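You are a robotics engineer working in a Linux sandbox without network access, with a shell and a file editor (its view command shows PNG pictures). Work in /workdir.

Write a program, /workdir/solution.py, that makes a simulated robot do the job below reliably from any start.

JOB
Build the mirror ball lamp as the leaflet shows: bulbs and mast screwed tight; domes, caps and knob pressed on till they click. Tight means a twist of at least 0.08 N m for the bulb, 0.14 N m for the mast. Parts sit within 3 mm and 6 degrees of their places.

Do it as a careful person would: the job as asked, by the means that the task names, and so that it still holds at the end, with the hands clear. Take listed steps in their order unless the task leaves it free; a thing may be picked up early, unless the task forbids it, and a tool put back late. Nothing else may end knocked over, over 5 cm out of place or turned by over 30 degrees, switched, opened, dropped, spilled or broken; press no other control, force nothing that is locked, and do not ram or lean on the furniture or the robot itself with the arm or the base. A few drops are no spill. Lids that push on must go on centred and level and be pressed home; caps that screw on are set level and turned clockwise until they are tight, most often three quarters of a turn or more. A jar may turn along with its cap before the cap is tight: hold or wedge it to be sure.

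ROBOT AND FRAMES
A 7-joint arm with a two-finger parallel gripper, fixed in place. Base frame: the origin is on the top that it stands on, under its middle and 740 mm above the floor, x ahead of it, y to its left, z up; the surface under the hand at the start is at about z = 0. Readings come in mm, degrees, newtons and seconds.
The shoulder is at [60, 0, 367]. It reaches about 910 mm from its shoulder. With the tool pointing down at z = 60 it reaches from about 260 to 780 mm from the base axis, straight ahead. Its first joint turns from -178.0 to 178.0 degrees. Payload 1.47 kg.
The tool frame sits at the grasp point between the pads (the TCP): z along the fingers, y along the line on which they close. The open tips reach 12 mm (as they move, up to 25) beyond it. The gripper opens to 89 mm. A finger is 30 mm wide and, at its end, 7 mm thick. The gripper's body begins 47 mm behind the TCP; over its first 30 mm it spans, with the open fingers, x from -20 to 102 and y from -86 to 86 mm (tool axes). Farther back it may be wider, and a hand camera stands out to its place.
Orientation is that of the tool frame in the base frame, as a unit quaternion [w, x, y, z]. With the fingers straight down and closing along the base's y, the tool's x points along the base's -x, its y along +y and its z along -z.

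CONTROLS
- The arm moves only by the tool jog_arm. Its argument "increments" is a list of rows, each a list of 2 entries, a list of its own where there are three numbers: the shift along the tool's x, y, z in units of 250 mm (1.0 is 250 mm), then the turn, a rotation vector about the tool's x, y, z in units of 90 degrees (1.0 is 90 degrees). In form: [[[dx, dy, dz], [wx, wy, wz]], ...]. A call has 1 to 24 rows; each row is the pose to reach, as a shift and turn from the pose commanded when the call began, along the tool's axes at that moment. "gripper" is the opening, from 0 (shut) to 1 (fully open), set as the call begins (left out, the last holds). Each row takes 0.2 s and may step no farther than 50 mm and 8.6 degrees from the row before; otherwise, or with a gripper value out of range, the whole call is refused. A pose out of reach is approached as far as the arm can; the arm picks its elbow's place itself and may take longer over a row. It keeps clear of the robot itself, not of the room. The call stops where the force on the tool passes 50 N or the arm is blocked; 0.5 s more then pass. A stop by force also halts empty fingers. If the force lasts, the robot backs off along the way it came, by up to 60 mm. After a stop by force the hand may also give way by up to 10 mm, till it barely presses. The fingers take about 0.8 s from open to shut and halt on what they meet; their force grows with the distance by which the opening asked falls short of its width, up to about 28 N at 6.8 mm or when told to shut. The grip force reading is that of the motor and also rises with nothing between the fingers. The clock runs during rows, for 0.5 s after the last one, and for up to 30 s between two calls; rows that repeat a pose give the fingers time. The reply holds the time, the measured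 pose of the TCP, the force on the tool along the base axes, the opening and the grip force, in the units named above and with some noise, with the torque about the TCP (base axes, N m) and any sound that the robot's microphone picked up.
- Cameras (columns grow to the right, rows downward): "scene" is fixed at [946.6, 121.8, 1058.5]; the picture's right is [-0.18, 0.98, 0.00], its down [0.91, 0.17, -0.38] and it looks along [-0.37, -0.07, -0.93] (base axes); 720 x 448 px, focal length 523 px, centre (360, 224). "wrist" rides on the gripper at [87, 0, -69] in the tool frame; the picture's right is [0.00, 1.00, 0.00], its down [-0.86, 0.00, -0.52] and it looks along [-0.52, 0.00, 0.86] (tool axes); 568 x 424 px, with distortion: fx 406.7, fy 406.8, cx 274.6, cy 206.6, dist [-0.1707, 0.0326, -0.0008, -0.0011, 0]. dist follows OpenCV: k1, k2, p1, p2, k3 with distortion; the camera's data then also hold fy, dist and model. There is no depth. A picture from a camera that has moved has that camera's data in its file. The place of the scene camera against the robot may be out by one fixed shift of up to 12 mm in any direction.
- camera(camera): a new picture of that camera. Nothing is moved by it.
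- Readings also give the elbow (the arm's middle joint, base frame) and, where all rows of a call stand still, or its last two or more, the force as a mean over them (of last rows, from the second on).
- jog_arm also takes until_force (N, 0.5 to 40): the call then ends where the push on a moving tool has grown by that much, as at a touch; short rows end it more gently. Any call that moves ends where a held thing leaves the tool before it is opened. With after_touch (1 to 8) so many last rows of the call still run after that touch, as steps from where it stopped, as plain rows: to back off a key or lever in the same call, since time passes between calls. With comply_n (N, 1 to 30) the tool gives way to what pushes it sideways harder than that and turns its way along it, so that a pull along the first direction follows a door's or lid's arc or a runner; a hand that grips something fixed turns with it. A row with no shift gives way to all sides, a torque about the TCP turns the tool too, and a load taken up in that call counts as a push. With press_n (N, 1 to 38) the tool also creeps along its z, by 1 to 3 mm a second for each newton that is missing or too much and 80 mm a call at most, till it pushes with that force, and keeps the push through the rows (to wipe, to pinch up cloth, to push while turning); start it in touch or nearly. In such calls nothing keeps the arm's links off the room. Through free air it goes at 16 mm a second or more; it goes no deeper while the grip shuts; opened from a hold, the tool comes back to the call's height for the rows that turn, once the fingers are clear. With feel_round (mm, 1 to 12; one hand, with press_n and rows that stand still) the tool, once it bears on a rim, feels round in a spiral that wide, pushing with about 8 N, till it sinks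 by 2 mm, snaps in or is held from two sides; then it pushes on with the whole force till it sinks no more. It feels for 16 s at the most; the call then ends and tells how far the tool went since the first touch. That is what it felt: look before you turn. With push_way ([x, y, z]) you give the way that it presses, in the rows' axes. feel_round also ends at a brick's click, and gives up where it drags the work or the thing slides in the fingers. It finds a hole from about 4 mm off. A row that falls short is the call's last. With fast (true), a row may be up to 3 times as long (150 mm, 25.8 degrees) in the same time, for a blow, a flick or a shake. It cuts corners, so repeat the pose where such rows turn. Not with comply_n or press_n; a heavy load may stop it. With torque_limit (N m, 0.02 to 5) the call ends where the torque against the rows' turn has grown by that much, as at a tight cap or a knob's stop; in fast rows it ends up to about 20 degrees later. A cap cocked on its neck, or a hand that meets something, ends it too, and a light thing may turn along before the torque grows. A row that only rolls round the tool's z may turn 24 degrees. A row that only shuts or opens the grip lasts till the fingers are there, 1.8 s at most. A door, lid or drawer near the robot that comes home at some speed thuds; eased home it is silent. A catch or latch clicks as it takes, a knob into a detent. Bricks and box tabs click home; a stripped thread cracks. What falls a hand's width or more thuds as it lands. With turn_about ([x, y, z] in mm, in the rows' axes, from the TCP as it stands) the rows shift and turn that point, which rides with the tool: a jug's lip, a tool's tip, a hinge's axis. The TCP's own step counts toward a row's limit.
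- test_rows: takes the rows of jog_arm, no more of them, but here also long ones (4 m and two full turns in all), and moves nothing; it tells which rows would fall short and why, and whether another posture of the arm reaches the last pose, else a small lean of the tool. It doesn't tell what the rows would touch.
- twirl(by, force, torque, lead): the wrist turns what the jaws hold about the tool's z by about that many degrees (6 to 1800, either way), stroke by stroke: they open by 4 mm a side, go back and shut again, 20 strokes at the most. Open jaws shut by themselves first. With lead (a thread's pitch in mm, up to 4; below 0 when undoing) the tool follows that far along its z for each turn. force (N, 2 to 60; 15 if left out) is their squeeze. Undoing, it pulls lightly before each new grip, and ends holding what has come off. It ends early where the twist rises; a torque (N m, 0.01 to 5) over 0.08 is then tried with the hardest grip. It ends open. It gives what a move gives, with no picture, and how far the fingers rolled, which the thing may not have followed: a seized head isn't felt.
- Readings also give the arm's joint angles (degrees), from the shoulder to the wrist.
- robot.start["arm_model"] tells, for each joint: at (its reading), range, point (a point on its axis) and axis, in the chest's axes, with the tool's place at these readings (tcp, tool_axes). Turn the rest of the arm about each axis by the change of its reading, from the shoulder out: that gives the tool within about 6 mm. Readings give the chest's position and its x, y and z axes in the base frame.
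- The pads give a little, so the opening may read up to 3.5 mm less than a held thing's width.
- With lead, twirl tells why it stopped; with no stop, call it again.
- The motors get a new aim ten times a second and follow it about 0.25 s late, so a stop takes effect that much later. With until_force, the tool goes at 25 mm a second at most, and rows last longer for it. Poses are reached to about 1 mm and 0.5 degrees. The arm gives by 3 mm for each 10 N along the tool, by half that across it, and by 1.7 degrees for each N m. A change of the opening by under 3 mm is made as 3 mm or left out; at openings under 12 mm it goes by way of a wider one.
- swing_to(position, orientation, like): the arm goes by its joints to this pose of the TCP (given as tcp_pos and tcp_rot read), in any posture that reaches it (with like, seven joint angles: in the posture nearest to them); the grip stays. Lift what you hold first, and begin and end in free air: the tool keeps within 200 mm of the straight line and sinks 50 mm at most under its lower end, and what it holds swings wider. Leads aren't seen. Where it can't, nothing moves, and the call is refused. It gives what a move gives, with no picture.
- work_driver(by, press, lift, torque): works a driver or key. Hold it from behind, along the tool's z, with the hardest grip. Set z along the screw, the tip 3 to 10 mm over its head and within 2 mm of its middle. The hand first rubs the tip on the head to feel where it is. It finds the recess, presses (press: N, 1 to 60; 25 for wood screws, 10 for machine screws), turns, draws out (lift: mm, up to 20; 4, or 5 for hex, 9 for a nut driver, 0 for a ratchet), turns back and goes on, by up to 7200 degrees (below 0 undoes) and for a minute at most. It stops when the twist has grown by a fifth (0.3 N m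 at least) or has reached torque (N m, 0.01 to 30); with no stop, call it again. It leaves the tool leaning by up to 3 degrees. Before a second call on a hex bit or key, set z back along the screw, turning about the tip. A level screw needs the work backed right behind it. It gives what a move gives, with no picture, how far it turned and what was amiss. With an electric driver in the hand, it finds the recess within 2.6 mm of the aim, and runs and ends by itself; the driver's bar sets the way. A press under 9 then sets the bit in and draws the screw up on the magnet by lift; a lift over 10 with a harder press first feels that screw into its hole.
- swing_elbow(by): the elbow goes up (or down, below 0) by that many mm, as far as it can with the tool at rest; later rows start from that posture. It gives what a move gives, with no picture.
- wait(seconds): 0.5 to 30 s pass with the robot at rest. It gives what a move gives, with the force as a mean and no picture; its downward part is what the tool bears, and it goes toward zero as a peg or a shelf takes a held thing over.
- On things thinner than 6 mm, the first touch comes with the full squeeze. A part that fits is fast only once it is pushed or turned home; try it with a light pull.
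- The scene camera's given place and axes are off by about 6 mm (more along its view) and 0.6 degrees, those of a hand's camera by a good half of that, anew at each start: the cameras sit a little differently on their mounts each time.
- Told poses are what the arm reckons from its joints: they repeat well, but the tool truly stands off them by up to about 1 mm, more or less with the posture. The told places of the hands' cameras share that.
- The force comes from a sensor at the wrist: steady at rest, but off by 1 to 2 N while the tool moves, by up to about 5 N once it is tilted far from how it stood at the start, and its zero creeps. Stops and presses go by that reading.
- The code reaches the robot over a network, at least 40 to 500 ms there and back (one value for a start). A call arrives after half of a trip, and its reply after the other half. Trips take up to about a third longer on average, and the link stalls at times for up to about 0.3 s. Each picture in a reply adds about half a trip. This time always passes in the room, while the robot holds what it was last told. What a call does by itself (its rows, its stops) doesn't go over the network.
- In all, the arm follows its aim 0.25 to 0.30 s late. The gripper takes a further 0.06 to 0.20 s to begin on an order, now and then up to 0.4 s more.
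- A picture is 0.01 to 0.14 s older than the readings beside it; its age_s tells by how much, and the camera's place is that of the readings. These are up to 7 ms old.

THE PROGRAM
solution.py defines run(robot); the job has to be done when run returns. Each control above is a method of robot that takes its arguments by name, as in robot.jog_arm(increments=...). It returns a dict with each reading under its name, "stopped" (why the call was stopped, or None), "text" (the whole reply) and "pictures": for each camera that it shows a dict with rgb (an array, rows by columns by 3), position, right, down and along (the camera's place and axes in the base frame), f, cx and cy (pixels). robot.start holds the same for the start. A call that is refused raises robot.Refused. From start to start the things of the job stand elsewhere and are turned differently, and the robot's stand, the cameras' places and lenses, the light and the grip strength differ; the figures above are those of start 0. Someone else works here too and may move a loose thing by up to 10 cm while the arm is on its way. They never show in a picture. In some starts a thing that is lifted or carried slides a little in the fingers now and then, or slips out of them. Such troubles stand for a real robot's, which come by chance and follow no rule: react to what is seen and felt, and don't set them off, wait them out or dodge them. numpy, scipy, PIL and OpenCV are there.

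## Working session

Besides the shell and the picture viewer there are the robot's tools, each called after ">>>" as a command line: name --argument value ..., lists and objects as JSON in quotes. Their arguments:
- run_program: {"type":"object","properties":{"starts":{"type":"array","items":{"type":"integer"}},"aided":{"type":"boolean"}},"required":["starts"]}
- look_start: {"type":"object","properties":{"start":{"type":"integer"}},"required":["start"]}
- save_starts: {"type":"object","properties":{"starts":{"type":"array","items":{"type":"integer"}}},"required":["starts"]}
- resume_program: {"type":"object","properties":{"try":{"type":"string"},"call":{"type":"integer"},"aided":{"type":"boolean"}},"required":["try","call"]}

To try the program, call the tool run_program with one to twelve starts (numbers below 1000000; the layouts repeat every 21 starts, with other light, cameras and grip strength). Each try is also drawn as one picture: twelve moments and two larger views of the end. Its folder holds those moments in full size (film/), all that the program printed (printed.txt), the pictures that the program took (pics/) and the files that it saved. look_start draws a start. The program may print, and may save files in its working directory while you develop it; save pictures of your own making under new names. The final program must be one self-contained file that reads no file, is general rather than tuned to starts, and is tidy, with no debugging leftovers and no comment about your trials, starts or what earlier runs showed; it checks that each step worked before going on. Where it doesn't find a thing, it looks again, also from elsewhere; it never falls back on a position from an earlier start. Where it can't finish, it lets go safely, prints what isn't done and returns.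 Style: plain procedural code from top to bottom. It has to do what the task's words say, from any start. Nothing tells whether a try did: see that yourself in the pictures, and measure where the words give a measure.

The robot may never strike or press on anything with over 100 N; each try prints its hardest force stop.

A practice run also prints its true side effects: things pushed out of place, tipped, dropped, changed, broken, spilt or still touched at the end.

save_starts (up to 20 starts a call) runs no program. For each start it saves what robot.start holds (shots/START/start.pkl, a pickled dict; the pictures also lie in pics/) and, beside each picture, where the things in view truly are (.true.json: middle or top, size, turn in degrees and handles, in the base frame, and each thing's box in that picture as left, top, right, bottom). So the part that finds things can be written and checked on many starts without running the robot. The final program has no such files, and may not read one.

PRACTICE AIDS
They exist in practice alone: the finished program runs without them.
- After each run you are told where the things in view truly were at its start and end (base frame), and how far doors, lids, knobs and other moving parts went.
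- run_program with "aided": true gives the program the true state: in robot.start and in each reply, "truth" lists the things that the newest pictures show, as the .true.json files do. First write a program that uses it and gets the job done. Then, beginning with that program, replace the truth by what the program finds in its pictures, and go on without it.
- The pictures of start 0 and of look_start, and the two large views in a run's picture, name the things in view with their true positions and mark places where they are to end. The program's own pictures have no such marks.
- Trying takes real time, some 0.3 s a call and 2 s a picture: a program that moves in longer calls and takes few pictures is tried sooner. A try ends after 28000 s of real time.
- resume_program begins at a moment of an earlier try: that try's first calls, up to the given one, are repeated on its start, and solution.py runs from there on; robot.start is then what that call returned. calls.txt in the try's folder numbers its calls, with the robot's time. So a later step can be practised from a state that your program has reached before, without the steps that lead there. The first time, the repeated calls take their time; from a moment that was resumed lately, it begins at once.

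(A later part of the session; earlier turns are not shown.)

View /workdir/tmp/o.png

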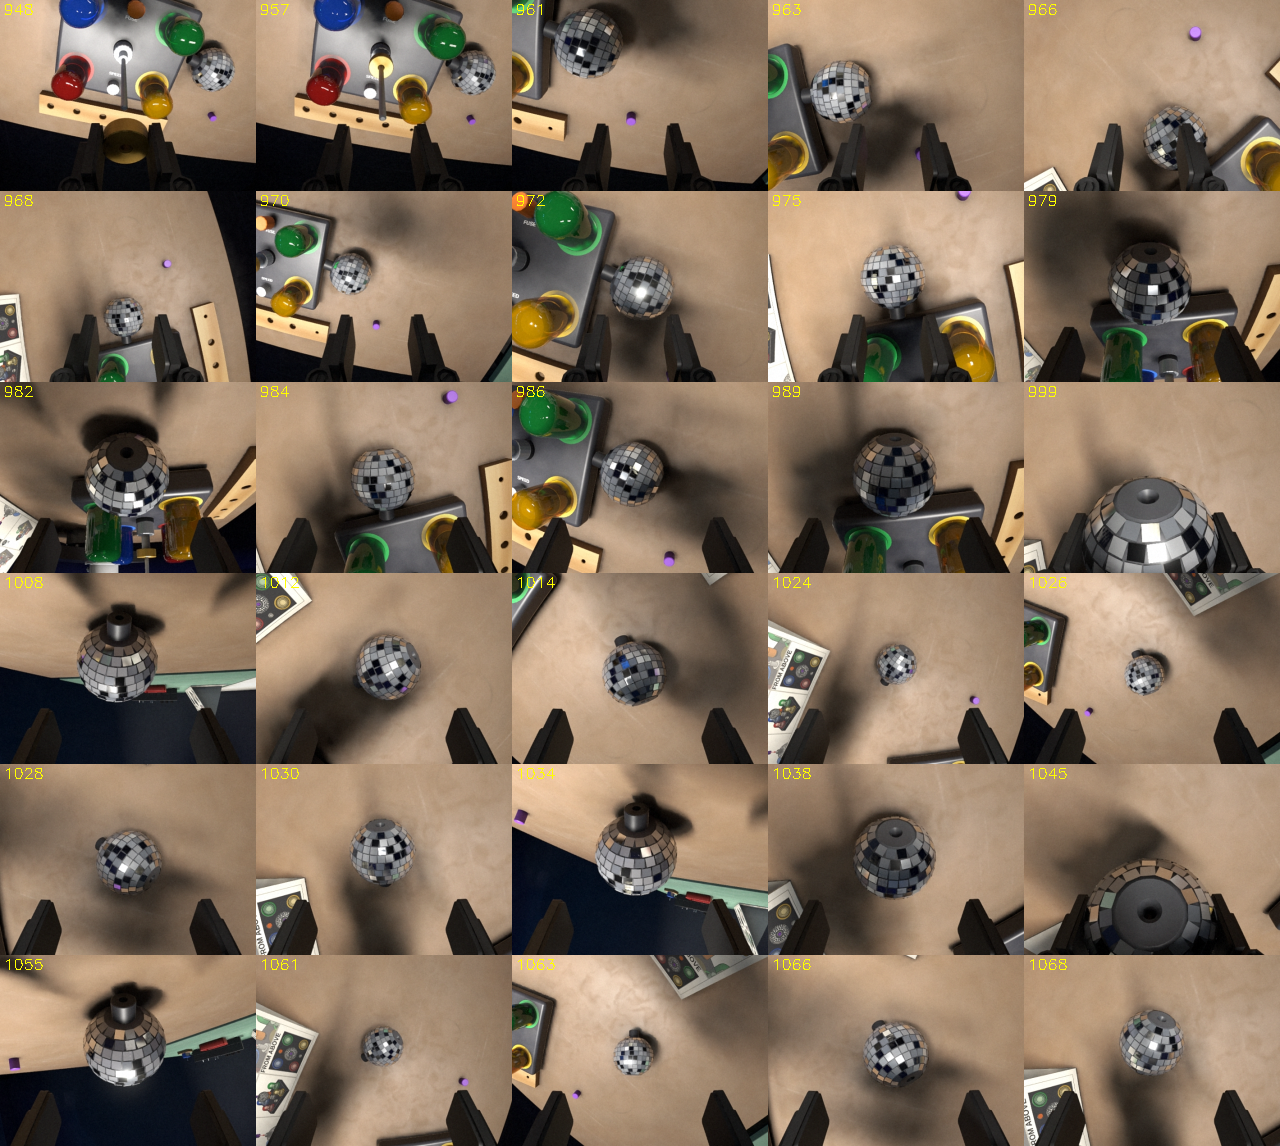

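```bash
cd /workdir; cmp solution.py bak/final_050.py && echo same; wc -l solution.py src/*.py; ls runs | tail -5; ls runs/051 | head -20
```

```text
same
  2509 solution.py
    88 src/a_head.py
   111 src/b_parts.py
   122 src/c_arm.py
   108 src/c_room.py
   392 src/d_pictures.py
   277 src/e_finding.py
   190 src/f_motion.py
   350 src/g_looking.py
   254 src/h_planning.py
   242 src/i_handling.py
   141 src/ib_raking.py
   289 src/j_building.py
    62 src/z_dbg.py
  5135 total
051_start248
051_start249
051_start250
051_start251
051_start252ls: cannot access 'runs/051': No such file or directory
```

```bash
cd /workdir; cat src/a_head.py src/b_parts.py src/c_arm.py src/c_room.py
```

```text
"""Builds the mirror ball lamp in the order of its leaflet.

Every part is a body of revolution. It is found by matching its outline in the pictures, stood upright where it lies,
taken from above, measured again between the fingers, and set on the lamp by sight and by feel.
Lengths are in mm, angles in degrees, forces in newtons. A pose is a 4 x 4 matrix.
"""
import functools
import itertools
import math

import cv2
import numpy as np
from scipy.sparse.csgraph import dijkstra
from scipy.spatial import ConvexHull
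from scipy.spatial.transform import Rotation

UP = np.array([0.0, 0.0, 1.0])

# What the program knows about the robot and the room at the moment.
state = {}


class Trouble(Exception):
    """A step did not go as planned; the caller looks again and retries."""


# ---------------------------------------------------------------- geometry

def unit(v):
    v = np.asarray(v, float)
    return v / np.sqrt((v * v).sum(axis=-1, keepdims=True) + 1e-24)


def turn(axis, degrees):
    return Rotation.from_rotvec(unit(axis) * np.radians(degrees)).as_matrix()


def heading(degrees):
    return np.array([np.cos(np.radians(degrees)), np.sin(np.radians(degrees)), 0.0])


def pose(position, axes=np.eye(3)):
    result = np.eye(4)
    result[:3, :3], result[:3, 3] = axes, position
    return result


def axes_from(z, x=None):
    """Axes with this z, and an x as near to the given one as can be."""
    z = unit(z)
    if x is None:
        x = UP if abs(z[2]) < 0.7 else heading(0)
    x = unit(x - z * (x @ z))
    return np.array([x, z[[1, 2, 0]] * x[[2, 0, 1]] - z[[2, 0, 1]] * x[[1, 2, 0]], z]).T


def inverse(frame):
    return pose(-frame[:3, :3].T @ frame[:3, 3], frame[:3, :3].T)


def apply(frame, points):
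    return np.asarray(points, float) @ frame[:3, :3].T + frame[:3, 3]


def shifted(frame, shift):
    result = np.array(frame)
    result[..., :3, 3] += shift
    return result


def angle_between(a, b):
    return np.degrees(np.arccos(np.clip(np.sum(unit(a) * unit(b), axis=-1), -1, 1)))


def turn_vector(axes):
    return np.degrees(Rotation.from_matrix(axes).as_rotvec())


def turn_matrix(vector):
    return Rotation.from_rotvec(np.radians(vector)).as_matrix()


def swing_onto(a, b):
    """The shortest turn that takes direction a to direction b."""
    axis = np.cross(unit(a), unit(b))
    return turn(axis, angle_between(a, b)) if np.linalg.norm(axis) > 1e-9 else np.eye(3)


# ---------------------------------------------------------------- the kit

# Each part's frame has its origin in the middle of its foot and z along its axis, pointing up in the finished lamp.
# outline: (radius, height) from foot to top; grip: the heights between which the fingers may take it;
# pinches: other such heights, which only serve to get it out of a tight spot or to stand it up;
# mouth: radius of the opening in its foot; bore: (radius, height) of a hole that shows from above;
# way: the heights of its foot over the table where it meets the lamp, where the hand lets it go, and in the end;
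# clicks: it has to be pressed on; faint: how well it still matches from a side where it mirrors the table.
DOME = dict(outline=[(25, 0), (25, 60), (23.2, 66.8), (18.3, 72.2), (9.2, 74.8)], grip=(25, 60), count=1, mouth=23.2,
            pinches=[(0, 24)], way=(106, 41.5, 40.3), clicks=True, faint=0.3)
PARTS = {
    "fuse": dict(outline=[(3.1, 0), (3.1, 32)], grip=(20, 32), count=1, colour="white", way=(55, 46, 40.3)),
    "fuse top": dict(outline=[(3.1, 0), (3.1, 3)], count=0, colour="white"),  # What shows of a fuse in its holder.
    "knob": dict(outline=[(10.5, 0), (10.5, 17), (9.5, 18.5)], grip=(0, 17), count=1, colour="grey", mouth=3.6,
                 way=(55, 44, 43), clicks=True),
    "fuse cap": dict(outline=[(12, 0), (12, 26.5)], grip=(0, 26), count=1, colour="orange", mouth=8.6,
                     way=(72.5, 50, 48.8), clicks=True),
    "reflector": dict(outline=[(19.4, 0), (19.4, 15)], grip=(0, 15), count=4, colour="grey", mouth=11.4,
                      bore=(11.4, 2), way=(64.5, 48, 48)),
    "bulb": dict(outline=[(3.2, 0), (6.3, 2.7), (6.5, 16.8), (12.8, 30.2), (12.8, 50), (9.2, 55.2), (4, 57.8)],
                 grip=(30.5, 49.5), count=4, colour="grey", way=(64.5, 55.3, 48.3)),
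    "mast": dict(outline=[(15, 0), (15, 21), (7, 21), (7, 45), (3, 45), (3, 160)], grip=(24, 45), count=1,
                 pinches=[(0, 21)], colour="grey", way=(60, 51.3, 48)),
    "blue dome": dict(DOME, colour="blue"),
    "green dome": dict(DOME, colour="green"),
    "yellow dome": dict(DOME, colour="yellow"),
    "red dome": dict(DOME, colour="red"),
    "collar": dict(outline=[(16, 0), (16, 13)], grip=(0, 13), count=1, colour="yellow", mouth=3.5, bore=(3.5, 12),
                   way=(208, 147, 92.5)),
    "ball": dict(outline=[(12, 0), (20, 4), (32.5, 15), (38.2, 27.5), (39, 38), (38.2, 47.3), (32.3, 60.5),
                          (20.3, 71.5), (10, 75), (10, 90)], grip=(76, 90), count=1, colour="grey", mouth=3.5,
                 pinches=[(28, 48)], bore=(3.5, 90), way=(208, 105, 105), faint=0.42),
    "top cap": dict(outline=[(8, 0), (8, 16), (7, 17.5)], grip=(0, 17), count=1, colour="purple", mouth=3.6,
                    way=(208, 198, 197), clicks=True),
}
MAST_NUT = (0, 21)
BALL_MIDDLE = 38.0

# Places on the lamp's base, in its own frame.
SOCKETS = {"blue": (-70, 55), "green": (70, 55), "yellow": (70, -55), "red": (-70, -55)}
HOLDER, SHAFT, STUD = (0, 68), (0, -68), (0, 0)
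PLATE_HALF, PLATE_TOP, SOCKET_TOP = (110, 95), 40.3, 64.5

# The steps of the leaflet: which part goes where.
STEPS = ([("fuse", HOLDER), ("knob", SHAFT), ("fuse cap", HOLDER)]
         + [(kind, spot) for kind in ("reflector", "bulb") for spot in SOCKETS.values()] + [("mast", STUD)]
         + [(f"{colour} dome", spot) for colour, spot in SOCKETS.items()]
         + [("collar", STUD), ("ball", STUD), ("top cap", STUD)])

# The wooden rack, in a frame under the fuse's hole.
RACK_HOLES = [(-61 - 58.0 * i, 0) for i in range(4)]
RACK_MIDDLE, RACK_HALF, RACK_TOP = -117.5, (142.5, 25.0), 18.0

FLOORS = {"lamp": PLATE_TOP, "rack": RACK_TOP}  # What else than the table a part may fall on.

# The plate of the robot's stand, and the pole on it.
STAND_MIDDLE, STAND_HALF, STAND_POLE = (-17.5, 42), (152.5, 170), (-130, 170)

# The leaflet leans back from its lower edge.
LEAFLET_HALF_WIDTH, LEAFLET_BACK, LEAFLET_TOP = 211.0, 149.0, 259.0


def length_of(kind):
    return PARTS[kind]["outline"][-1][1]


def radius_of(kind, height=None):
    """The part's radius at these heights (0 beyond its ends), or its largest."""
    radii, heights = np.array(PARTS[kind]["outline"], float).T
    return radii.max() if height is None else np.interp(height, heights + 1e-3 * np.arange(len(radii)), radii, 0, 0)


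def grip_width(kind, grip=None):
    return 2 * radius_of(kind, np.mean(grip or PARTS[kind]["grip"]))


def grip_point(kind, frame):
    return apply(frame, UP * np.mean(PARTS[kind]["grip"]))


def middle_of(kind, frame):
    return apply(frame, [0, 0, length_of(kind) / 2])


def resting_pose(kind, spot, rise, yaw):
    """The part on the table with its middle over spot, its axis pointing to yaw and rising by that angle."""
    up, along = np.sin(np.radians(rise)), np.cos(np.radians(rise))
    axis = heading(yaw) * along + UP * up
    outline = np.array(PARTS[kind]["outline"][2 if kind == "bulb" and 0 < rise < 45 else 0:], float)
    foot = np.array([spot[0], spot[1], 0.0]) - axis * [1, 1, 0] * length_of(kind) / 2
    return pose(foot + UP * (outline[:, 0] * along - outline[:, 1] * up).max(), axes_from(axis))


def resting_rises(kind, fallen):
    """The slopes of the axis at which a part is laid out, or may come to rest after a fall."""
    if kind == "bulb":
        return [-2, 22]
    if kind == "mast":
        return [-4.3, 90]
    if kind == "fuse":
        return [0, 90]
    if not fallen:
        return [90, 0] if "dome" in kind else [90]
    return [90, 0] if kind == "collar" else [90, -28] if kind == "ball" else [90, 0, -90]


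def leaning_rises(kind):
    """The slopes at which it may lean on something else."""
    return [] if kind in ("ball", "fuse") else [-16, 10, 22] if kind == "mast" else [-60, -30, 30, 60]


# ---------------------------------------------------------------- the arm's kinematics and shape

# Capsules round the links: link, two ends and radius, in the chest's axes with all joints at zero.
LINK_CAPSULES = [(3, (60, 0, 60), (60, 0, 240), 62), (4, (112, -75, 293), (50, -40, 400), 55),
                 (4, (35, 0, 400), (35, 0, 470), 50), (5, (35, 0, 470), (35, -70, 560), 38),
                 (5, (35, -70, 560), (35, -72, 635), 38), (6, (35, -50, 635), (35, 18, 635), 44),
                 (6, (-41, 0, 625), (-41, 0, 715), 42), (6, (35, 12, 635), (-41, 8, 630), 44)]


def learn_arm(model, chest):
    """Joint axes and the tool's pose with all joints at zero, from the robot's own description."""
    points, axes = np.array(model["point"], float), unit(model["axis"])
    tool = pose(model["tcp"], Rotation.from_matrix(np.array(model["tool_axes"]).T).as_matrix())
    for i in range(6, -1, -1):
        back = turn(axes[i], -model["at"][i])
        undo = pose(points[i] - back @ points[i], back)
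        points[i + 1:], axes[i + 1:], tool = apply(undo, points[i + 1:]), axes[i + 1:] @ back.T, undo @ tool
    balls = [(link, *(np.add(a, t * np.subtract(b, a)) + chest), radius) for link, a, b, radius in LINK_CAPSULES
             for t in np.linspace(0, 1, int(np.linalg.norm(np.subtract(b, a)) / 45) + 2)]
    state.update(joint_points=points + chest, joint_axes=axes, tool_at_zero=shifted(tool, chest),
                 joint_range=np.array(model["range"], float), link_balls=np.array(balls))


def link_frames(joints):
    """For rows of joint angles: how each of the seven links has moved from where it is at zero."""
    q = np.radians(joints)
    frames = np.zeros((len(q), 7, 4, 4))
    so_far = np.eye(4)
    for i in range(7):
        cross = np.cross(np.eye(3), state["joint_axes"][i])
        axes = np.eye(3) + np.sin(q[:, i, None, None]) * cross + (1 - np.cos(q[:, i, None, None])) * (cross @ cross)
        step = np.tile(np.eye(4), (len(q), 1, 1))
        step[:, :3, :3], step[:, :3, 3] = axes, state["joint_points"][i] - axes @ state["joint_points"][i]
        frames[:, i] = so_far = so_far @ step
    return frames


def tool_poses(joints):
    return link_frames(joints)[:, 6] @ state["tool_at_zero"]


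def solve_joints(targets, seeds, rounds=30, settle=0.25):
    """Damped least squares from the seeds. Spare freedom keeps the elbow up and the joints off their limits."""
    q = np.array(seeds, float)
    low, high = state["joint_range"].T + np.array([[5], [-5]])
    for i in range(rounds + 1):
        frames = link_frames(q)
        tools = frames[:, 6] @ state["tool_at_zero"]
        error = np.hstack([(targets[:, :3, 3] - tools[:, :3, 3]) / 300,
                           Rotation.from_matrix(targets[:, :3, :3] @ tools[:, :3, :3].transpose(0, 2, 1)).as_rotvec()])
        if i == rounds:
            break
        axes = np.einsum("njab,jb->nja", frames[:, :, :3, :3], state["joint_axes"])
        points = np.einsum("njab,jb->nja", frames[:, :, :3, :3], state["joint_points"]) + frames[:, :, :3, 3]
        jacobian = np.concatenate([np.cross(axes, tools[:, None, :3, 3] - points) / 300, axes], axis=2)
        wish = np.radians(np.clip(q, low + 20, high - 20) - q - q * [0, 0, 0.5, 0, 0.25, 0, 0])
        wish *= settle * (i < rounds - 6)
        rest = error - np.einsum("nja,nj->na", jacobian, wish)
        square = jacobian.transpose(0, 2, 1) @ jacobian + (0.01 if i < rounds - 8 else 0.0005) * np.eye(6)
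        step = np.degrees(wish + (jacobian @ np.linalg.solve(square, rest[..., None]))[..., 0])
        q += step * np.minimum(1, 25 / (np.abs(step).max(axis=1, keepdims=True) + 1e-9))
        q[:, :6] = np.clip(q[:, :6], low[:6], high[:6])
    if settle:
        q[:, 6] = (q[:, 6] + 180) % 360 - 180
    reached = (np.abs(error).max(axis=1) < 0.002) & (q[:, 6] >= low[6]) & (q[:, 6] <= high[6])
    return q, reached


def postures(targets):
    """For each tool pose the joint angles with the elbow up, and whether they reach it."""
    wrists = targets[:, :3, 3] - 247 * targets[:, :3, 2] - state["joint_points"][0]
    bearing, reach = np.arctan2(wrists[:, 1], wrists[:, 0]), np.hypot(wrists[:, 0], wrists[:, 1])
    seeds = np.zeros((len(targets), 7))
    seeds[:, 0], seeds[:, 1] = np.degrees(bearing), np.interp(reach, [150, 650], [-5, 60])
    seeds[:, 3] = np.interp(reach, [150, 650], [160, 60])
    outward = targets[:, 0, 2] * np.cos(bearing) + targets[:, 1, 2] * np.sin(bearing)
    seeds[:, 5] = np.degrees(np.arctan2(outward, targets[:, 2, 2])) % 360 - seeds[:, 1] - seeds[:, 3]
    local = tool_poses(seeds)[:, :3, :3].transpose(0, 2, 1) @ targets[:, :3, :3]
    seeds[:, 6] = np.degrees(np.arctan2(local[:, 1, 0] - local[:, 0, 1], local[:, 0, 0] + local[:, 1, 1]))
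    return solve_joints(targets, seeds)


def posture_cost(joints):
    """Small for postures far from the joints' limits, from a stretched or twisted arm, and from those that failed."""
    low, high = state["joint_range"].T
    near_limit = np.clip(30 - np.minimum(joints - low, high - joints), 0, None) / 25
    failed = sum(4 * np.exp(-(np.abs(joints - other).max(axis=1) / 20) ** 2) for other in state["shunned"])
    return ((near_limit ** 2).sum(axis=1) + (np.clip(np.abs(joints[:, 3] - 100) - 50, 0, None) / 15) ** 2
            + (joints[:, 2] / 70) ** 2 + (joints[:, 4] / 110) ** 2 + failed)


def tip_depth(width):
    """How far the finger tips reach beyond the TCP at this opening."""
    return np.sqrt(55 ** 2 - (width / 2 - 9) ** 2) - 29.9


def hand_balls(width):
    """Balls (x, y, z, radius) that fill the gripper at this opening, in the tool frame."""
    tip, half = tip_depth(width), width / 2
    finger = [(x, half + 3.7, tip - 3.7, 3.9) for x in (-11.5, -6, 0, 6, 11.5)]
    finger += [(x, half + 4.2, tip - 11, 4.6) for x in (-11, -4, 4, 11)]
    finger += [(x, half + 6.5, tip - depth, 7) for x in (-9, 0, 9) for depth in (21, 32)]
    finger += [(x, half + 9, tip - 47, 11) for x in (-5, 5)]
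    finger += [(0, half + 22, tip - 60, 11), (0, half + 31, tip - 78, 12), (0, half / 2 + 38, -82, 12)]
    body = [(0, y, -68, 23) for y in (9, 30)] + [(x, y, -95, 25) for x in (-5, 5) for y in (10, 28)]
    body += [(0, 13, -127, 37), (0, 44, -166, 13)] + [(-44, 7, z, 14) for z in (-92, -112)]
    one_side = np.array(finger + body, float)
    camera = [(92, 0, -79, 20), (68, 0, -100, 11), (50, 0, -113, 11)]
    return np.vstack([one_side, one_side * [1, -1, 1, 1], camera])


def place_balls(frames, balls):
    """Balls given in a frame, for many poses of that frame."""
    centres = np.einsum("nab,kb->nka", frames[:, :3, :3], balls[:, :3]) + frames[:, None, :3, 3]
    return np.concatenate([centres, np.broadcast_to(balls[:, 3:], (len(frames), len(balls), 1))], axis=2)


def arm_balls(joints):
    frames, balls = link_frames(joints), state["link_balls"]
    return np.hstack([place_balls(frames[:, link - 1], balls[balls[:, 0] == link, 1:]) for link in (3, 4, 5, 6)])


# ---------------------------------------------------------------- the room: how far things are from the robot

FAR = 80.0  # Distances beyond this are not told apart.
LAMP_POSTS = [(spot, radius, top) for spot in SOCKETS.values() for radius, top in ((11, SOCKET_TOP), (22, 48))]
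LAMP_POSTS += [(HOLDER, 8, 55), (SHAFT, 3, 55), (STUD, 3, 60), (STUD, 16, 48)]


def outside(beyond):
    """The distance to a solid, from how far a point lies beyond each of its faces."""
    return np.linalg.norm(np.maximum(beyond, 0), axis=-1) + np.minimum(beyond.max(axis=-1), 0)


def to_box(points, middle, half):
    return outside(np.abs(points - middle) - half)


def to_post(points, spot, radius, top):
    return outside(np.column_stack([np.linalg.norm(points[:, :2] - spot, axis=1) - radius, points[:, 2] - top]))


def distance_to(kind, points):
    """From points in a thing's own frame to its surface; below 0 inside."""
    if kind == "lamp":
        plate = to_box(points, (0, 0, 0), (*PLATE_HALF, PLATE_TOP))
        return np.min([plate] + [to_post(points, *post) for post in LAMP_POSTS], axis=0)
    if kind == "rack":
        return to_box(points, (RACK_MIDDLE, 0, 0), (*RACK_HALF, RACK_TOP))
    if kind == "leaflet":
        face = points @ unit([0, -LEAFLET_TOP, LEAFLET_BACK])
        return np.maximum(to_box(points, (0, 100, 0), (LEAFLET_HALF_WIDTH, 100, LEAFLET_TOP)), face) - 3
    corners = np.array([(0, 0)] + PARTS[kind]["outline"] + [(0, length_of(kind))], float)
    spots, sides = np.column_stack([np.hypot(points[:, 0], points[:, 1]), points[:, 2]]), np.diff(corners, axis=0)
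    offsets = spots[:, None] - corners[:-1]
    along = np.clip((offsets * sides).sum(axis=2) / (sides ** 2).sum(axis=1), 0, 1)
    distance = np.linalg.norm(offsets - along[..., None] * sides, axis=2).min(axis=1)
    return np.where(spots[:, 0] < radius_of(kind, spots[:, 1]), -distance, distance)


def bounds_of(kind):
    """A ball round the thing, in its own frame."""
    if kind in PARTS:
        return np.array([0, 0, length_of(kind) / 2]), np.hypot(length_of(kind) / 2, radius_of(kind))
    return {"lamp": ([0, 0, 20], 150), "rack": ([RACK_MIDDLE, 0, 0], 146), "leaflet": ([0, 100, 130], 270)}[kind]


def part_balls(kind):
    """Balls along a part's axis that fill it, in its own frame."""
    heights = np.linspace(0.5, length_of(kind) - 0.5, int(length_of(kind) / 9) + 2)
    radii = radius_of(kind, heights)
    if kind == "ball":
        return np.array([(0, 0, 38, 39), (0, 0, 82, 12)], float)
    inset = np.minimum(0.6 * radii, length_of(kind) / 2)
    return np.column_stack([0 * heights, 0 * heights, np.clip(heights, inset, length_of(kind) - inset), radii])


def obstacles(skip=()):
    return [thing for thing in state["things"] if thing["pose"] is not None and thing is not state["held"]
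            and not any(thing is other for other in skip)]


def clearance(balls, things, table=True):
    """For each row of balls the least gap to these things and the table."""
    centres, radii = balls[..., :3].reshape(-1, 3), balls[..., 3].ravel()
    gaps = np.minimum(centres[:, 2] - radii, FAR) if table else np.full(len(radii), FAR)
    for thing in things:
        middle, size = bounds_of(thing["kind"])
        near = np.linalg.norm(centres - apply(thing["pose"], middle), axis=1) - size - radii < gaps
        local = apply(inverse(thing["pose"]), centres[near])
        gaps[near] = np.minimum(gaps[near], distance_to(thing["kind"], local) - radii[near])
    return gaps.reshape(balls.shape[:-1]).min(axis=-1)


def stand_clearance(balls):
    """The same for the robot's own stand and column."""
    centres = balls[..., :3].reshape(-1, 3)
    distance = np.min([to_box(centres, (*STAND_MIDDLE, 80), (*STAND_HALF, 21)), to_post(centres, (0, 0), 102, 70),
                       to_post(centres, (0, 0), 85, 450), to_post(centres, STAND_POLE, 30, 2000)], axis=0)
    return (distance.reshape(balls.shape[:-1]) - balls[..., 3]).min(axis=-1)


def loaded_hand():
    """Balls that fill the hand and what it holds, in the tool frame."""
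    balls = hand_balls(state["width"])
    if state["held"]:
        balls = np.vstack([balls, place_balls(state["in_hand"][None], part_balls(state["held"]["kind"]))[0]])
    return balls


def arm_clearance(joints, things):
    """How free the arm is of these things and the table. It keeps farther off its own column and the pole."""
    balls = arm_balls(joints)
    pole = np.linalg.norm(balls[..., :2] - STAND_POLE, axis=2) - balls[..., 3]
    forearm = balls[:, state["link_balls"][:, 0] > 4]
    return np.min([clearance(balls, things), pole.min(axis=1) - 62, stand_clearance(forearm) - 32], axis=0)


def posture_clearance(joints):
    """How free the whole robot stands at these joint angles. Until the leaflet is found, it may be anywhere."""
    hand = place_balls(tool_poses(joints), loaded_hand())
    pole = np.linalg.norm(hand[..., :2] - STAND_POLE, axis=2) - hand[..., 3]
    gaps = np.min([clearance(hand, obstacles()), stand_clearance(hand), pole.min(axis=1) - 65,
                   arm_clearance(joints, obstacles())], axis=0)
    if state["leaflet"]["pose"] is None:
        balls = np.concatenate([hand, arm_balls(joints)], axis=1)
        gaps = np.minimum(gaps, (balls[..., 2] - balls[..., 3]).min(axis=1) - LEAFLET_TOP)
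    return gaps
```

```bash
cd /workdir; cat src/f_motion.py src/h_planning.py
```

```text
# ---------------------------------------------------------------- moving

FULL_OPENING = 89.0
CARRY_PIECE = 50.0
JOINT_WEIGHTS = np.array([1, 1, 0.7, 0.8, 0.5, 0.5, 0.25])  # How much each joint's turn moves the hand.


def lose(thing):
    """Notes that the thing is no longer where it was, and where to look for it first."""
    thing.update(near=middle_of(thing["kind"], thing["pose"]), pose=None, seat=None, racked=False)


def note(reply):
    """Keeps the readings of a reply. They also tell when a held part is gone."""
    w, x, y, z = reply["tcp_rot"]
    state.update(tool=pose(reply["tcp_pos"], Rotation.from_quat([x, y, z, w]).as_matrix()),
                 joints=np.array(reply["joint angles"], float), width=min(reply["width"], FULL_OPENING),
                 force=np.array(reply["ft_force"], float), torque=np.array(reply["ft_torque"], float))
    dbg_reply(reply)  # DBG
    thing = state["held"]
    if thing:
        thing["pose"] = state["tool"] @ state["in_hand"]
        if state["width"] < 1.2 or "left the tool" in str(reply["stopped"]):
            state["held"] = None
            lose(thing)
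            raise Trouble(f"the {thing['kind']} slipped out of the fingers")
    return reply


def rows_to(target, step):
    """Rows for jog_arm that lead straight to this pose."""
    move = inverse(state["tool"]) @ target
    shift, twist = move[:3, 3], turn_vector(move[:3, :3])
    count = int(max(np.linalg.norm(shift) / step, np.linalg.norm(twist) / 8)) + 1
    shares = np.arange(1, count + 1) / count
    return [[(share * shift / 250).tolist(), (share * twist / 90).tolist()] for share in shares]


def jog(robot, target, step=30.0, hold=0, **options):
    """A straight move of the tool. hold: so many more rows stand still at the end."""
    state["swung"] = False
    for _ in range(8):
        rows = rows_to(target, step)
        reply = note(robot.jog_arm(increments=(rows + rows[-1:] * hold)[:24], **options))
        if len(rows) <= 24 or reply["stopped"]:
            break
    return reply


def move(robot, target, step=30.0, **options):
    """A straight move that is not meant to meet anything."""
    stopped = jog(robot, target, step, **options)["stopped"]
    if stopped:
        raise Trouble(f"a move was stopped: {stopped}")


def set_opening(robot, width):
    return note(robot.jog_arm(increments=[[[0, 0, 0], [0, 0, 0]]], gripper=float(np.clip(width / FULL_OPENING, 0, 1))))


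def settle(robot, target, within=0.3):
    """Moves warily to the pose, and again as long as the tool reads off it sideways."""
    for _ in range(4):
        move(robot, target, step=5, until_force=8)
        if np.linalg.norm((state["tool"] - target)[:2, 3]) < within:
            break


def rest(robot):
    """The force and the torque that the sensor reads while the tool stands still."""
    note(robot.wait(seconds=0.5))
    return state["force"], state["torque"]


def ease(robot, unloaded, push=0.0):
    """Gives way to the forces on the tool till it only pushes down by so much (below 0: pulls up)."""
    for _ in range(6):
        excess = state["force"] - unloaded - UP * push
        if np.abs(excess).max() < 1.8:
            break
        jog(robot, shifted(state["tool"], np.clip(excess * [0.13, 0.13, 0.3], -5, 5)), hold=1)


def swing(robot, joints, halvings=3):
    """Goes by the joints to this posture. A way that the robot refuses is halved.

    Only out of a posture that no swing has led to, a short piece is gone straight instead.
    """
    target = tool_poses(joints[None])[0]
    x, y, z, w = Rotation.from_matrix(target[:3, :3]).as_quat().tolist()
    try:
        reply = robot.swing_to(position=target[:3, 3].tolist(), orientation=[w, x, y, z], like=joints.tolist())
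        if reply["stopped"]:  # A sudden stop leaves the arm swaying.
            dbg_reply(reply)  # DBG
            reply = dict(robot.wait(seconds=1.5), stopped=reply["stopped"])
        state["swung"] = True
        note(reply)
    except robot.Refused as refusal:
        dbg('swing refused', halvings, state["joints"], joints, refusal)  # DBG
        if halvings:
            swing(robot, (state["joints"] + joints) / 2, halvings - 1)
            return swing(robot, joints, halvings - 1)
        if state["swung"]:
            raise Trouble(f"the arm can't swing there: {refusal}") from refusal
        reply = jog(robot, target)
    if reply["stopped"]:
        raise Trouble(f"the arm was stopped on its way: {reply['stopped']}")


def leg_is_free(start, end, gaps, caution):
    """Whether the arm passes clear of everything as it goes by the joints from one posture to another.

    The room that is asked for grows from what the two ends have, by caution mm for each degree of the way.
    """
    sweep = np.abs(end - start) @ JOINT_WEIGHTS
    shares = np.linspace(0, 1, int(sweep / 3) + 4)
    first, last = np.minimum(gaps, 8 + 17 * caution) - 3
    needed = np.minimum(45, np.minimum(first + caution * sweep * shares, last + caution * sweep * (1 - shares)))
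    return (posture_clearance(start + shares[:, None] * (end - start)) >= needed).all()


def route(start, end, caution, scatter=0):
    """Postures that lead clear of everything to the end posture, over higher ones where need be; else None.

    scatter: so many more postures round each end, picked at random, may serve as well.
    """
    ends = np.array([start, end])
    if leg_is_free(start, end, posture_clearance(ends), caution):
        return [end]
    tools = tool_poses(ends)
    lifted = [shifted(tools, UP * height - tools[:, :3, 2] * back)
              for height, back in ((50, 0), (120, 0), (220, 0), (340, 0), (0, 70), (70, 70))]
    nodes, reached = solve_joints(np.vstack(lifted), np.tile(ends, (len(lifted), 1)), settle=0)
    hubs = [(q[0], -5, 0, 110, 0, 75, q[6]) for q in ends] + [(q[0], -10, 0, 85, 0, 70, q[6]) for q in ends]
    raised = [q - (0, shoulder, 0, elbow, 0, 0, 0) for q in ends
              for shoulder, elbow in ((15, 0), (35, 0), (0, 25), (20, 25), (40, 45))]
    raised += [ends.mean(axis=0) - (0, shoulder, 0, 0, 0, 0, 0) for shoulder in (6, 12, 20)]
    raised += list(np.random.default_rng(len(state["shunned"])).normal(np.repeat(ends, scatter, axis=0), 14))
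    nodes = np.vstack([nodes[reached], hubs, np.clip(raised, *state["joint_range"].T + [[5], [-5]])])
    nodes = np.vstack([ends, nodes[posture_clearance(nodes) > 20]])
    gaps, spots = posture_clearance(nodes), tool_poses(nodes)[:, :3, 3]
    costs = 40 + np.abs(nodes[:, None] - nodes) @ JOINT_WEIGHTS + np.linalg.norm(spots[:, None] - spots, axis=2) / 2
    checked = set()
    while True:
        distances, before = dijkstra(costs, indices=0, return_predecessors=True)
        if not np.isfinite(distances[1]):
            return None
        way = [1]
        while way[0]:
            way.insert(0, before[way[0]])
        legs = [leg for leg in zip(way, way[1:]) if leg not in checked]
        if not legs:
            return list(nodes[way[1:]])
        for i, j in legs:
            checked.add((i, j))
            if not leg_is_free(nodes[i], nodes[j], gaps[[i, j]], caution):
                costs[i, j] = np.inf


def follow(robot, joints):
    """Goes by the joints to this posture, in pieces so short that the tool stays near a straight line.

    With a part in the hand they are shorter still, so that the hand never gathers the speed to fling it.
    """
    start = state["joints"]
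    tools = tool_poses(start + np.linspace(0, 1, 9)[:, None] * (joints - start))[:, :3, 3]
    bulge = np.linalg.norm(tools - np.linspace(tools[0], tools[-1], 9), axis=1).max()
    sink = min(tools[0, 2], tools[-1, 2]) - tools[:, 2].min()
    length = np.linalg.norm(np.diff(tools, axis=0), axis=1).sum()
    pieces = int(max(np.sqrt(max(bulge / 130, sink / 30)), length / CARRY_PIECE if state["held"] else 0)) + 1
    for share in np.arange(1, pieces + 1) / pieces:
        swing(robot, start + share * (joints - start))


def travel(robot, joints):
    """Takes the arm through free air to this posture."""
    start = state["joints"]
    way = route(start, joints, 1.0) or route(start, joints, 0.25) or route(start, joints, 0.25, 80)
    try:
        if not way:
            raise Trouble("there is no free way for the arm")
        for goal in way:
            follow(robot, goal)
        if np.abs(state["tool"] - tool_poses(joints[None])[0])[:3, 3].max() > 15:
            raise Trouble("the arm did not get there")
    except Trouble:
        state["shunned"].append(joints)
        raise


# ---------------------------------------------------------------- choosing grasps and ways to set down

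BACK = 80.0  # How far the empty hand stands off a part when it looks at it.
LIFT = UP * 60  # How a part is lifted off the table.
PAD_HALF_WIDTH, PAD_LENGTH = 15.0, 36.0
THIN = 8.0  # Only the very tips or corners of the fingers get round a thinner part where it lies.
# Distances from the base's axis: up to which a part has room to roll and still be reached,
# up to which the fingers get round it with ease, and from which they no longer do at all.
AT_HAND, WITHIN_REACH, OUT_OF_REACH = 780.0, 850.0, 925.0

# A plan to take a part holds its cost, the thing, the tool's pose in the part's frame before the fingers shut (grasp)
# and after (grip), the width between the fingers then, their opening before, the joint angles behind the part,
# and the shift that lifts it.
NO_PLAN = dict(cost=np.inf)


def spun(frames, step=15):
    """These poses, each turned about its own z in steps."""
    turns = np.array([pose([0, 0, 0], turn(UP, angle)) for angle in range(0, 360, step)])
    return (np.reshape(frames, (-1, 1, 4, 4)) @ turns).reshape(-1, 4, 4)


def grips_of(kind, grip):
    """Ways to hold a part between these heights: tool poses in the part's frame, their slants and their costs.

    The slant is the angle between the fingers and the part's axis; below 0 the camera is on the side of its foot.
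    """
    (low, high), width = grip, grip_width(kind, grip)
    slants, sides, depths = (grid.ravel() for grid in np.meshgrid(
        np.arange(-180, 180, 10), (-13, -10, -7, 0, 7, 10, 13), (1.2, 2.5, 4, 7, 11, 16, 22)))
    axes = Rotation.from_euler("Y", slants[:, None] + 180, degrees=True).as_matrix()
    middles = np.column_stack([sides, 0 * sides, tip_depth(width) - depths])
    grips = np.tile(np.eye(4), (len(axes), 1, 1))
    grips[:, :3, :3], grips[:, :3, 3] = axes, UP * (low + high) / 2 - np.einsum("nab,nb->na", axes, middles)
    line = middles[:, None] + axes[:, None, 2] * np.linspace(-0.5, 0.5, 21)[:, None] * (high - low)
    behind = tip_depth(width) - line[..., 2]
    touching = ((np.abs(line[..., 0]) < PAD_HALF_WIDTH - 2) & (behind > 1) & (behind < PAD_LENGTH)).mean(axis=1)
    costs = 4 * (1 - touching) ** 2 + (sides / 8) ** 2 + 3 / depths + depths / 60
    hand = hand_balls(width + 6)
    hand[:, 3] += 7 * (hand[:, 2] < -60)
    usable = clearance(place_balls(grips, hand), [dict(kind=kind, pose=np.eye(4))], table=False) > 2
    usable &= np.where(np.abs(sides) > 10, (width < THIN) & (depths < 2), touching > 0.45)
    usable &= (sides == 0) | (np.abs(np.sin(np.radians(slants))) > 0.3)
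    return grips[usable], slants[usable], costs[usable]


def rate(tools, shut, opening, things, lift):
    """Rates tool poses at which the fingers shut or open. The hand must be free there, along the lift and behind.

    Gives the joint angles at the pose, at the end of the lift and behind it, and the costs.
    """
    joints, costs = np.zeros((len(tools), 3, 7)), np.full(len(tools), np.inf)
    narrow, wide = hand_balls(shut), hand_balls(opening)
    balls = place_balls(tools, np.vstack([narrow, wide]))
    live = np.flatnonzero((balls[..., 2] - balls[..., 3]).min(axis=1) > 1.3)
    gaps = np.minimum(clearance(balls[live], things, table=False), stand_clearance(balls[live]) - 8)
    live, gaps = live[gaps > 0.8], gaps[gaps > 0.8]
    if not len(live):
        return joints, costs
    tools = tools[live]
    at, free = postures(tools)
    joints[live, 0], strain = at, posture_cost(at)
    for i, (way, hand) in enumerate([(lift, narrow), (-BACK * tools[:, :3, 2], wide)]):
        joints[live, i + 1], reached = solve_joints(shifted(tools, way), at, rounds=12, settle=0)
        free &= reached
        strain = np.maximum(strain, posture_cost(joints[live, i + 1]))
        for share in (0.2, 0.5, 1):
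            passing = place_balls(shifted(tools, way * share)[free], hand)
            gaps[free] = np.minimum(gaps[free], np.minimum(clearance(passing, things), stand_clearance(passing) - 8))
    body = place_balls(tools[free], wide[wide[:, 3] > 10])
    arm = arm_clearance(joints[live[free]].reshape(-1, 7), things).reshape(-1, 3).min(axis=1)
    roomy = np.minimum(clearance(body, things), arm - 12)
    total = strain[free] + 6 / (np.abs(gaps[free]) + 1) + 12 / (np.abs(roomy) + 2)
    costs[live[free]] = np.where((roomy > 2) & (gaps[free] > 0.8), total, np.inf)
    return joints, costs


def tilt_cost(tools):
    """Small where the fingers point down, close along the table, and the camera looks down."""
    tilt = angle_between(tools[:, :3, 2], -UP)
    sight = angle_between(tools[:, :3, :3] @ state["camera_mount"][:3, 2], -UP)
    costs = (tilt / 45) ** 2 + (np.maximum(sight - 50, 0) / 25) ** 2 + (tools[:, 2, 1] / 0.2) ** 2
    return np.where((tilt < 95) & (np.abs(tools[:, 2, 1]) < 0.6), costs, np.inf)


def rate_places(thing, grip, width, places, lift):
    """Rates these poses of a part that is held in this grip."""
    joints, costs = rate(places @ grip, width, width + 11, obstacles([thing]), lift)
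    return joints, costs + tilt_cost(places @ grip)


def way_out(thing):
    """How a part is taken off its place: straight up, or along the table if the robot's stand overhangs it."""
    body = place_balls(thing["pose"][None], part_balls(thing["kind"]))
    if stand_clearance(body + np.outer([0.3, 0.6, 1], [*LIFT, 0])[:, None]).min() > 10:
        return LIFT
    ways = np.array([[*heading(yaw) * 70 + UP * 4, 0] for yaw in range(0, 360, 15)])[:, None]
    room = np.min([clearance(body + ways * share, obstacles([thing]), table=False) for share in (0.5, 1)], axis=0)
    return ways[np.minimum(stand_clearance(body + ways + [0, 0, 40, 0]), 3 * room).argmax(), 0, :3]


def rate_grasps(thing, grips, width):
    """For each grip the best way to take the part so, as a plan."""
    grasps = (spun(np.eye(4)) @ grips[:, None]).reshape(-1, 4, 4)
    tools = thing["pose"] @ grasps
    tilts = tilt_cost(tools)
    usable = np.flatnonzero(tilts < tilts.min() + 10)
    plans, lift = [NO_PLAN] * len(grips), way_out(thing)
    for spare, extra in ((18, 0), (7, 1.5)):
        opening = min(max(width + spare, 16), FULL_OPENING)
        joints, costs = rate(tools[usable], width, opening, obstacles([thing]), lift)
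        costs += tilts[usable] + extra + np.abs(joints[:, 2] - state["joints"]).max(axis=1) / 400
        for i, cost, behind in zip(usable, costs, joints[:, 2]):
            if cost < plans[i // 24]["cost"]:
                plans[i // 24] = dict(cost=cost, thing=thing, grasp=grasps[i], grip=grips[i // 24], width=width,
                                      opening=opening, behind=behind, lift=lift)
    return plans


def plan_grasp(thing, places, lift, grip=None):
    """The best way to take a part that also serves to bring it to one of the places."""
    kind, width = thing["kind"], grip_width(thing["kind"], grip)
    grips, slants, costs = grips_of(kind, grip or PARTS[kind]["grip"])
    # The camera tells how a part sits between the fingers best from aslant above a bulb, and from the side of a fuse.
    costs += 4 * ((kind == "bulb") & (slants < 55) | (kind == "fuse") & (np.abs(slants - 45) < 30))
    fingers = np.vstack([hand_balls(width), hand_balls(width + 11)])
    fingers = fingers[fingers[:, 2] > -15]
    least_place = np.full(len(grips), np.inf)
    for place in places[::5]:
        free = clearance(place_balls(place @ grips, fingers), obstacles([thing])) > 1.5
        least_place[free] = np.minimum(least_place, tilt_cost(place @ grips))[free]
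    least_take = np.min([tilt_cost(frame @ grips) for frame in spun(thing["pose"])], axis=0)
    bounds = costs + least_place + least_take
    order = np.argsort(bounds)[:np.isfinite(bounds).sum()]
    best, tried = NO_PLAN, []
    for batch in np.array_split(order, len(order) // 20 + 1):
        if not len(batch) or bounds[batch[0]] + 1.5 > best["cost"]:
            break
        for i, plan in zip(batch, rate_grasps(thing, grips[batch], width)):
            if costs[i] + plan["cost"] + least_place[i] + 0.7 < best["cost"] and tried.count(slants[i]) < 3:
                tried.append(slants[i])
                cost = costs[i] + plan["cost"] + rate_places(thing, grips[i], width, places, lift)[1].min()
                if cost < best["cost"]:
                    best = dict(plan, cost=cost, places=places)
    return best


def end_grips(kind):
    """Ways to hold a short part by its two ends, and their costs. A wide mouth gives the fingers a poor hold."""
    length, mouth = length_of(kind), PARTS[kind].get("mouth", 0)
    sides, depths, yaws = (grid.ravel() for grid in np.meshgrid((-8, -4, 0, 4, 8), (3, 5, 8, 14), (0, 180)))
    across = pose([0, 0, length / 2], [[0, 0, -1], [-1, 0, 0], [0, 1, 0]])
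    grips = [across @ pose([side, 0, depth - tip_depth(length)], turn(UP, yaw))
             for side, depth, yaw in zip(sides, depths, yaws)]
    return np.array(grips), 2 + (sides / 8) ** 2 + (3 + mouth) / depths + depths / 60 + 4 * (mouth > PAD_HALF_WIDTH)


def toppled_ball(thing):
    return thing["kind"] == "ball" and thing["pose"][2, 2] < 0.5


def grip_zones(thing):
    """The heights between which a part may be taken in order to move it; a toppled ball only round its belly."""
    part = PARTS[thing["kind"]]
    return [part["grip"]] * (not toppled_ball(thing)) + part.get("pinches", [])


def plan_pinch(thing):
    """A grasp that only gets a part out of a tight spot.

    It may be askew or graze the part: the fingers then straighten the part and push it into their middle.
    """
    kind, others, lift = thing["kind"], obstacles([thing]), way_out(thing)
    families = [(*grips_of(kind, grip)[::2], grip_width(kind, grip), (0, -10, 10, -20, 20, -30, 30))
                for grip in grip_zones(thing)]
    if length_of(kind) < FULL_OPENING - 10:
        families.append((*end_grips(kind), length_of(kind), (0, -8, 8)))
    level = axes_from(UP, thing["pose"][:3, 2] + [1e-3, 0, 0])
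    pivot = inverse(thing["pose"]) @ pose(grip_point(kind, thing["pose"]), level)
    best = NO_PLAN
    for grips, grip_costs, width, yaws in families:
        for yaw, aside in itertools.product(yaws, (0, -2.5, 2.5, -5, 5)):
            skew = pivot @ pose([0, aside, 0], turn(UP, yaw)) @ inverse(pivot)
            body = place_balls((thing["pose"] @ skew)[None], part_balls(kind))
            if (yaw or aside) and clearance(body, others, table=False)[0] < 0:
                continue
            grasps = (spun(skew, 10) @ grips[:, None]).reshape(-1, 4, 4)
            tools = thing["pose"] @ grasps
            costs = np.repeat(grip_costs, 36) + tilt_cost(tools) + abs(yaw) / 10 + abs(aside) / 5
            for spare in (14, 9, 5):
                opening = min(max(width + spare, 16), FULL_OPENING)
                tips = hand_balls(opening)
                tips = tips[(tips[:, 3] < 4) | (tips[:, 3] == 7)]
                usable = np.flatnonzero(costs < min(best["cost"] - 2 - 12 / spare, costs.min() + 7))
                usable = usable[clearance(place_balls(tools[usable], tips), others) > 0.8]
                graze = np.maximum(1 - clearance(place_balls(tools[usable], tips), [thing]), 0)
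                totals = costs[usable] + 12 / spare + np.where(graze < 3.5, 2 * graze, np.inf)
                order = np.argsort(totals)[:np.isfinite(totals).sum()]
                order = np.r_[order[:80], order[80::len(order) // 80 + 1]]
                joints, strains = rate(tools[usable[order]], width, opening, others, lift)
                for i, cost, behind in zip(usable[order], totals[order] + strains, joints[:, 2]):
                    if cost < best["cost"]:
                        best = dict(cost=cost, thing=thing, grasp=grasps[i], grip=grips[i // 36], width=width,
                                    opening=opening, behind=behind, lift=lift)
                        DBG['pinch'] = (yaw, aside, spare, width, float(graze[usable == i][0]))  # DBG
    return best


def places_on_lamp(kind, spot):
    """The poses at which the hand may let a part go on the lamp, and the lift above them at which it has to arrive."""
    meets, low, _ = PARTS[kind]["way"]
    return spun(state["lamp"]["pose"] @ pose([*spot, low])), UP * (meets - low + 30)


def free_spots(thing):
    """A few spots on the table that are roomy, easy to reach, and far from where a part that rolls would be lost.

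    Room counts for more with the long mast, which only rolls in a circle, and with a part that has to be moved again.
    """
    cells = state["table"][inland(state["table"]) > 90]
    probes = np.vstack([[0, 0, 15, 55], np.c_[circle((0, 0, 150), 110, 8)[0], np.zeros(8)]])
    balls = np.pad(cells, ((0, 0), (0, 1)))[:, None] + probes
    room = np.minimum(clearance(balls, obstacles([thing]), table=False), stand_clearance(balls))
    out = np.hypot(cells[:, 0], cells[:, 1])
    margin = np.minimum(inland(cells), OUT_OF_REACH - out)
    way = sum(np.linalg.norm(cells - end["pose"][:3, 3], axis=1) for end in (thing, state["lamp"]))
    good_room, good_margin = (80, 150) if thing["kind"] == "mast" or thing["parked"] else (55, 270)
    costs = ((np.maximum(good_room - room, 0) / 11) ** 2 + (np.maximum(good_margin - margin, 0) / 45) ** 2
             + ((out - 470) / 90) ** 2 + way / 200)
    spots = []
    while len(spots) < 2:
        spot = cells[costs.argmin()]
        hands = spun(pose(spot + UP * 30, turn([0, 1, 0], 180)), 30)
        handy = np.isfinite(rate(hands, 50, 60, obstacles([thing]), LIFT)[1]).mean() > 0.6 or costs.min() > 1000
        spots += [spot] if handy else []
        costs[np.linalg.norm(cells - spot, axis=1) < (100 if handy else 30)] += 2000 if handy else 1000
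    return spots


def places_on_table(thing, rise):
    """Poses at which a part may be set down on the table with its axis at this rise.

    A part that lies is turned so that a hand that leans toward its top can take it again.
    """
    kind, spots = thing["kind"], free_spots(thing)
    if rise == 90:
        return spun([resting_pose(kind, spot, rise, 0) for spot in spots])
    ways = list(itertools.product(spots, range(0, 360, 30)))
    hands = [pose(spot + UP * 50, axes_from(-UP - 0.7 * heading(yaw), heading(yaw))) for spot, yaw in ways]
    costs = rate(np.array(hands), 50, 70, obstacles([thing]), LIFT)[1]
    handy = [way for way, cost in zip(ways, costs) if cost <= np.median(costs)]
    return spun([resting_pose(kind, spot, rise, yaw) for spot, yaw in handy], 180)
```

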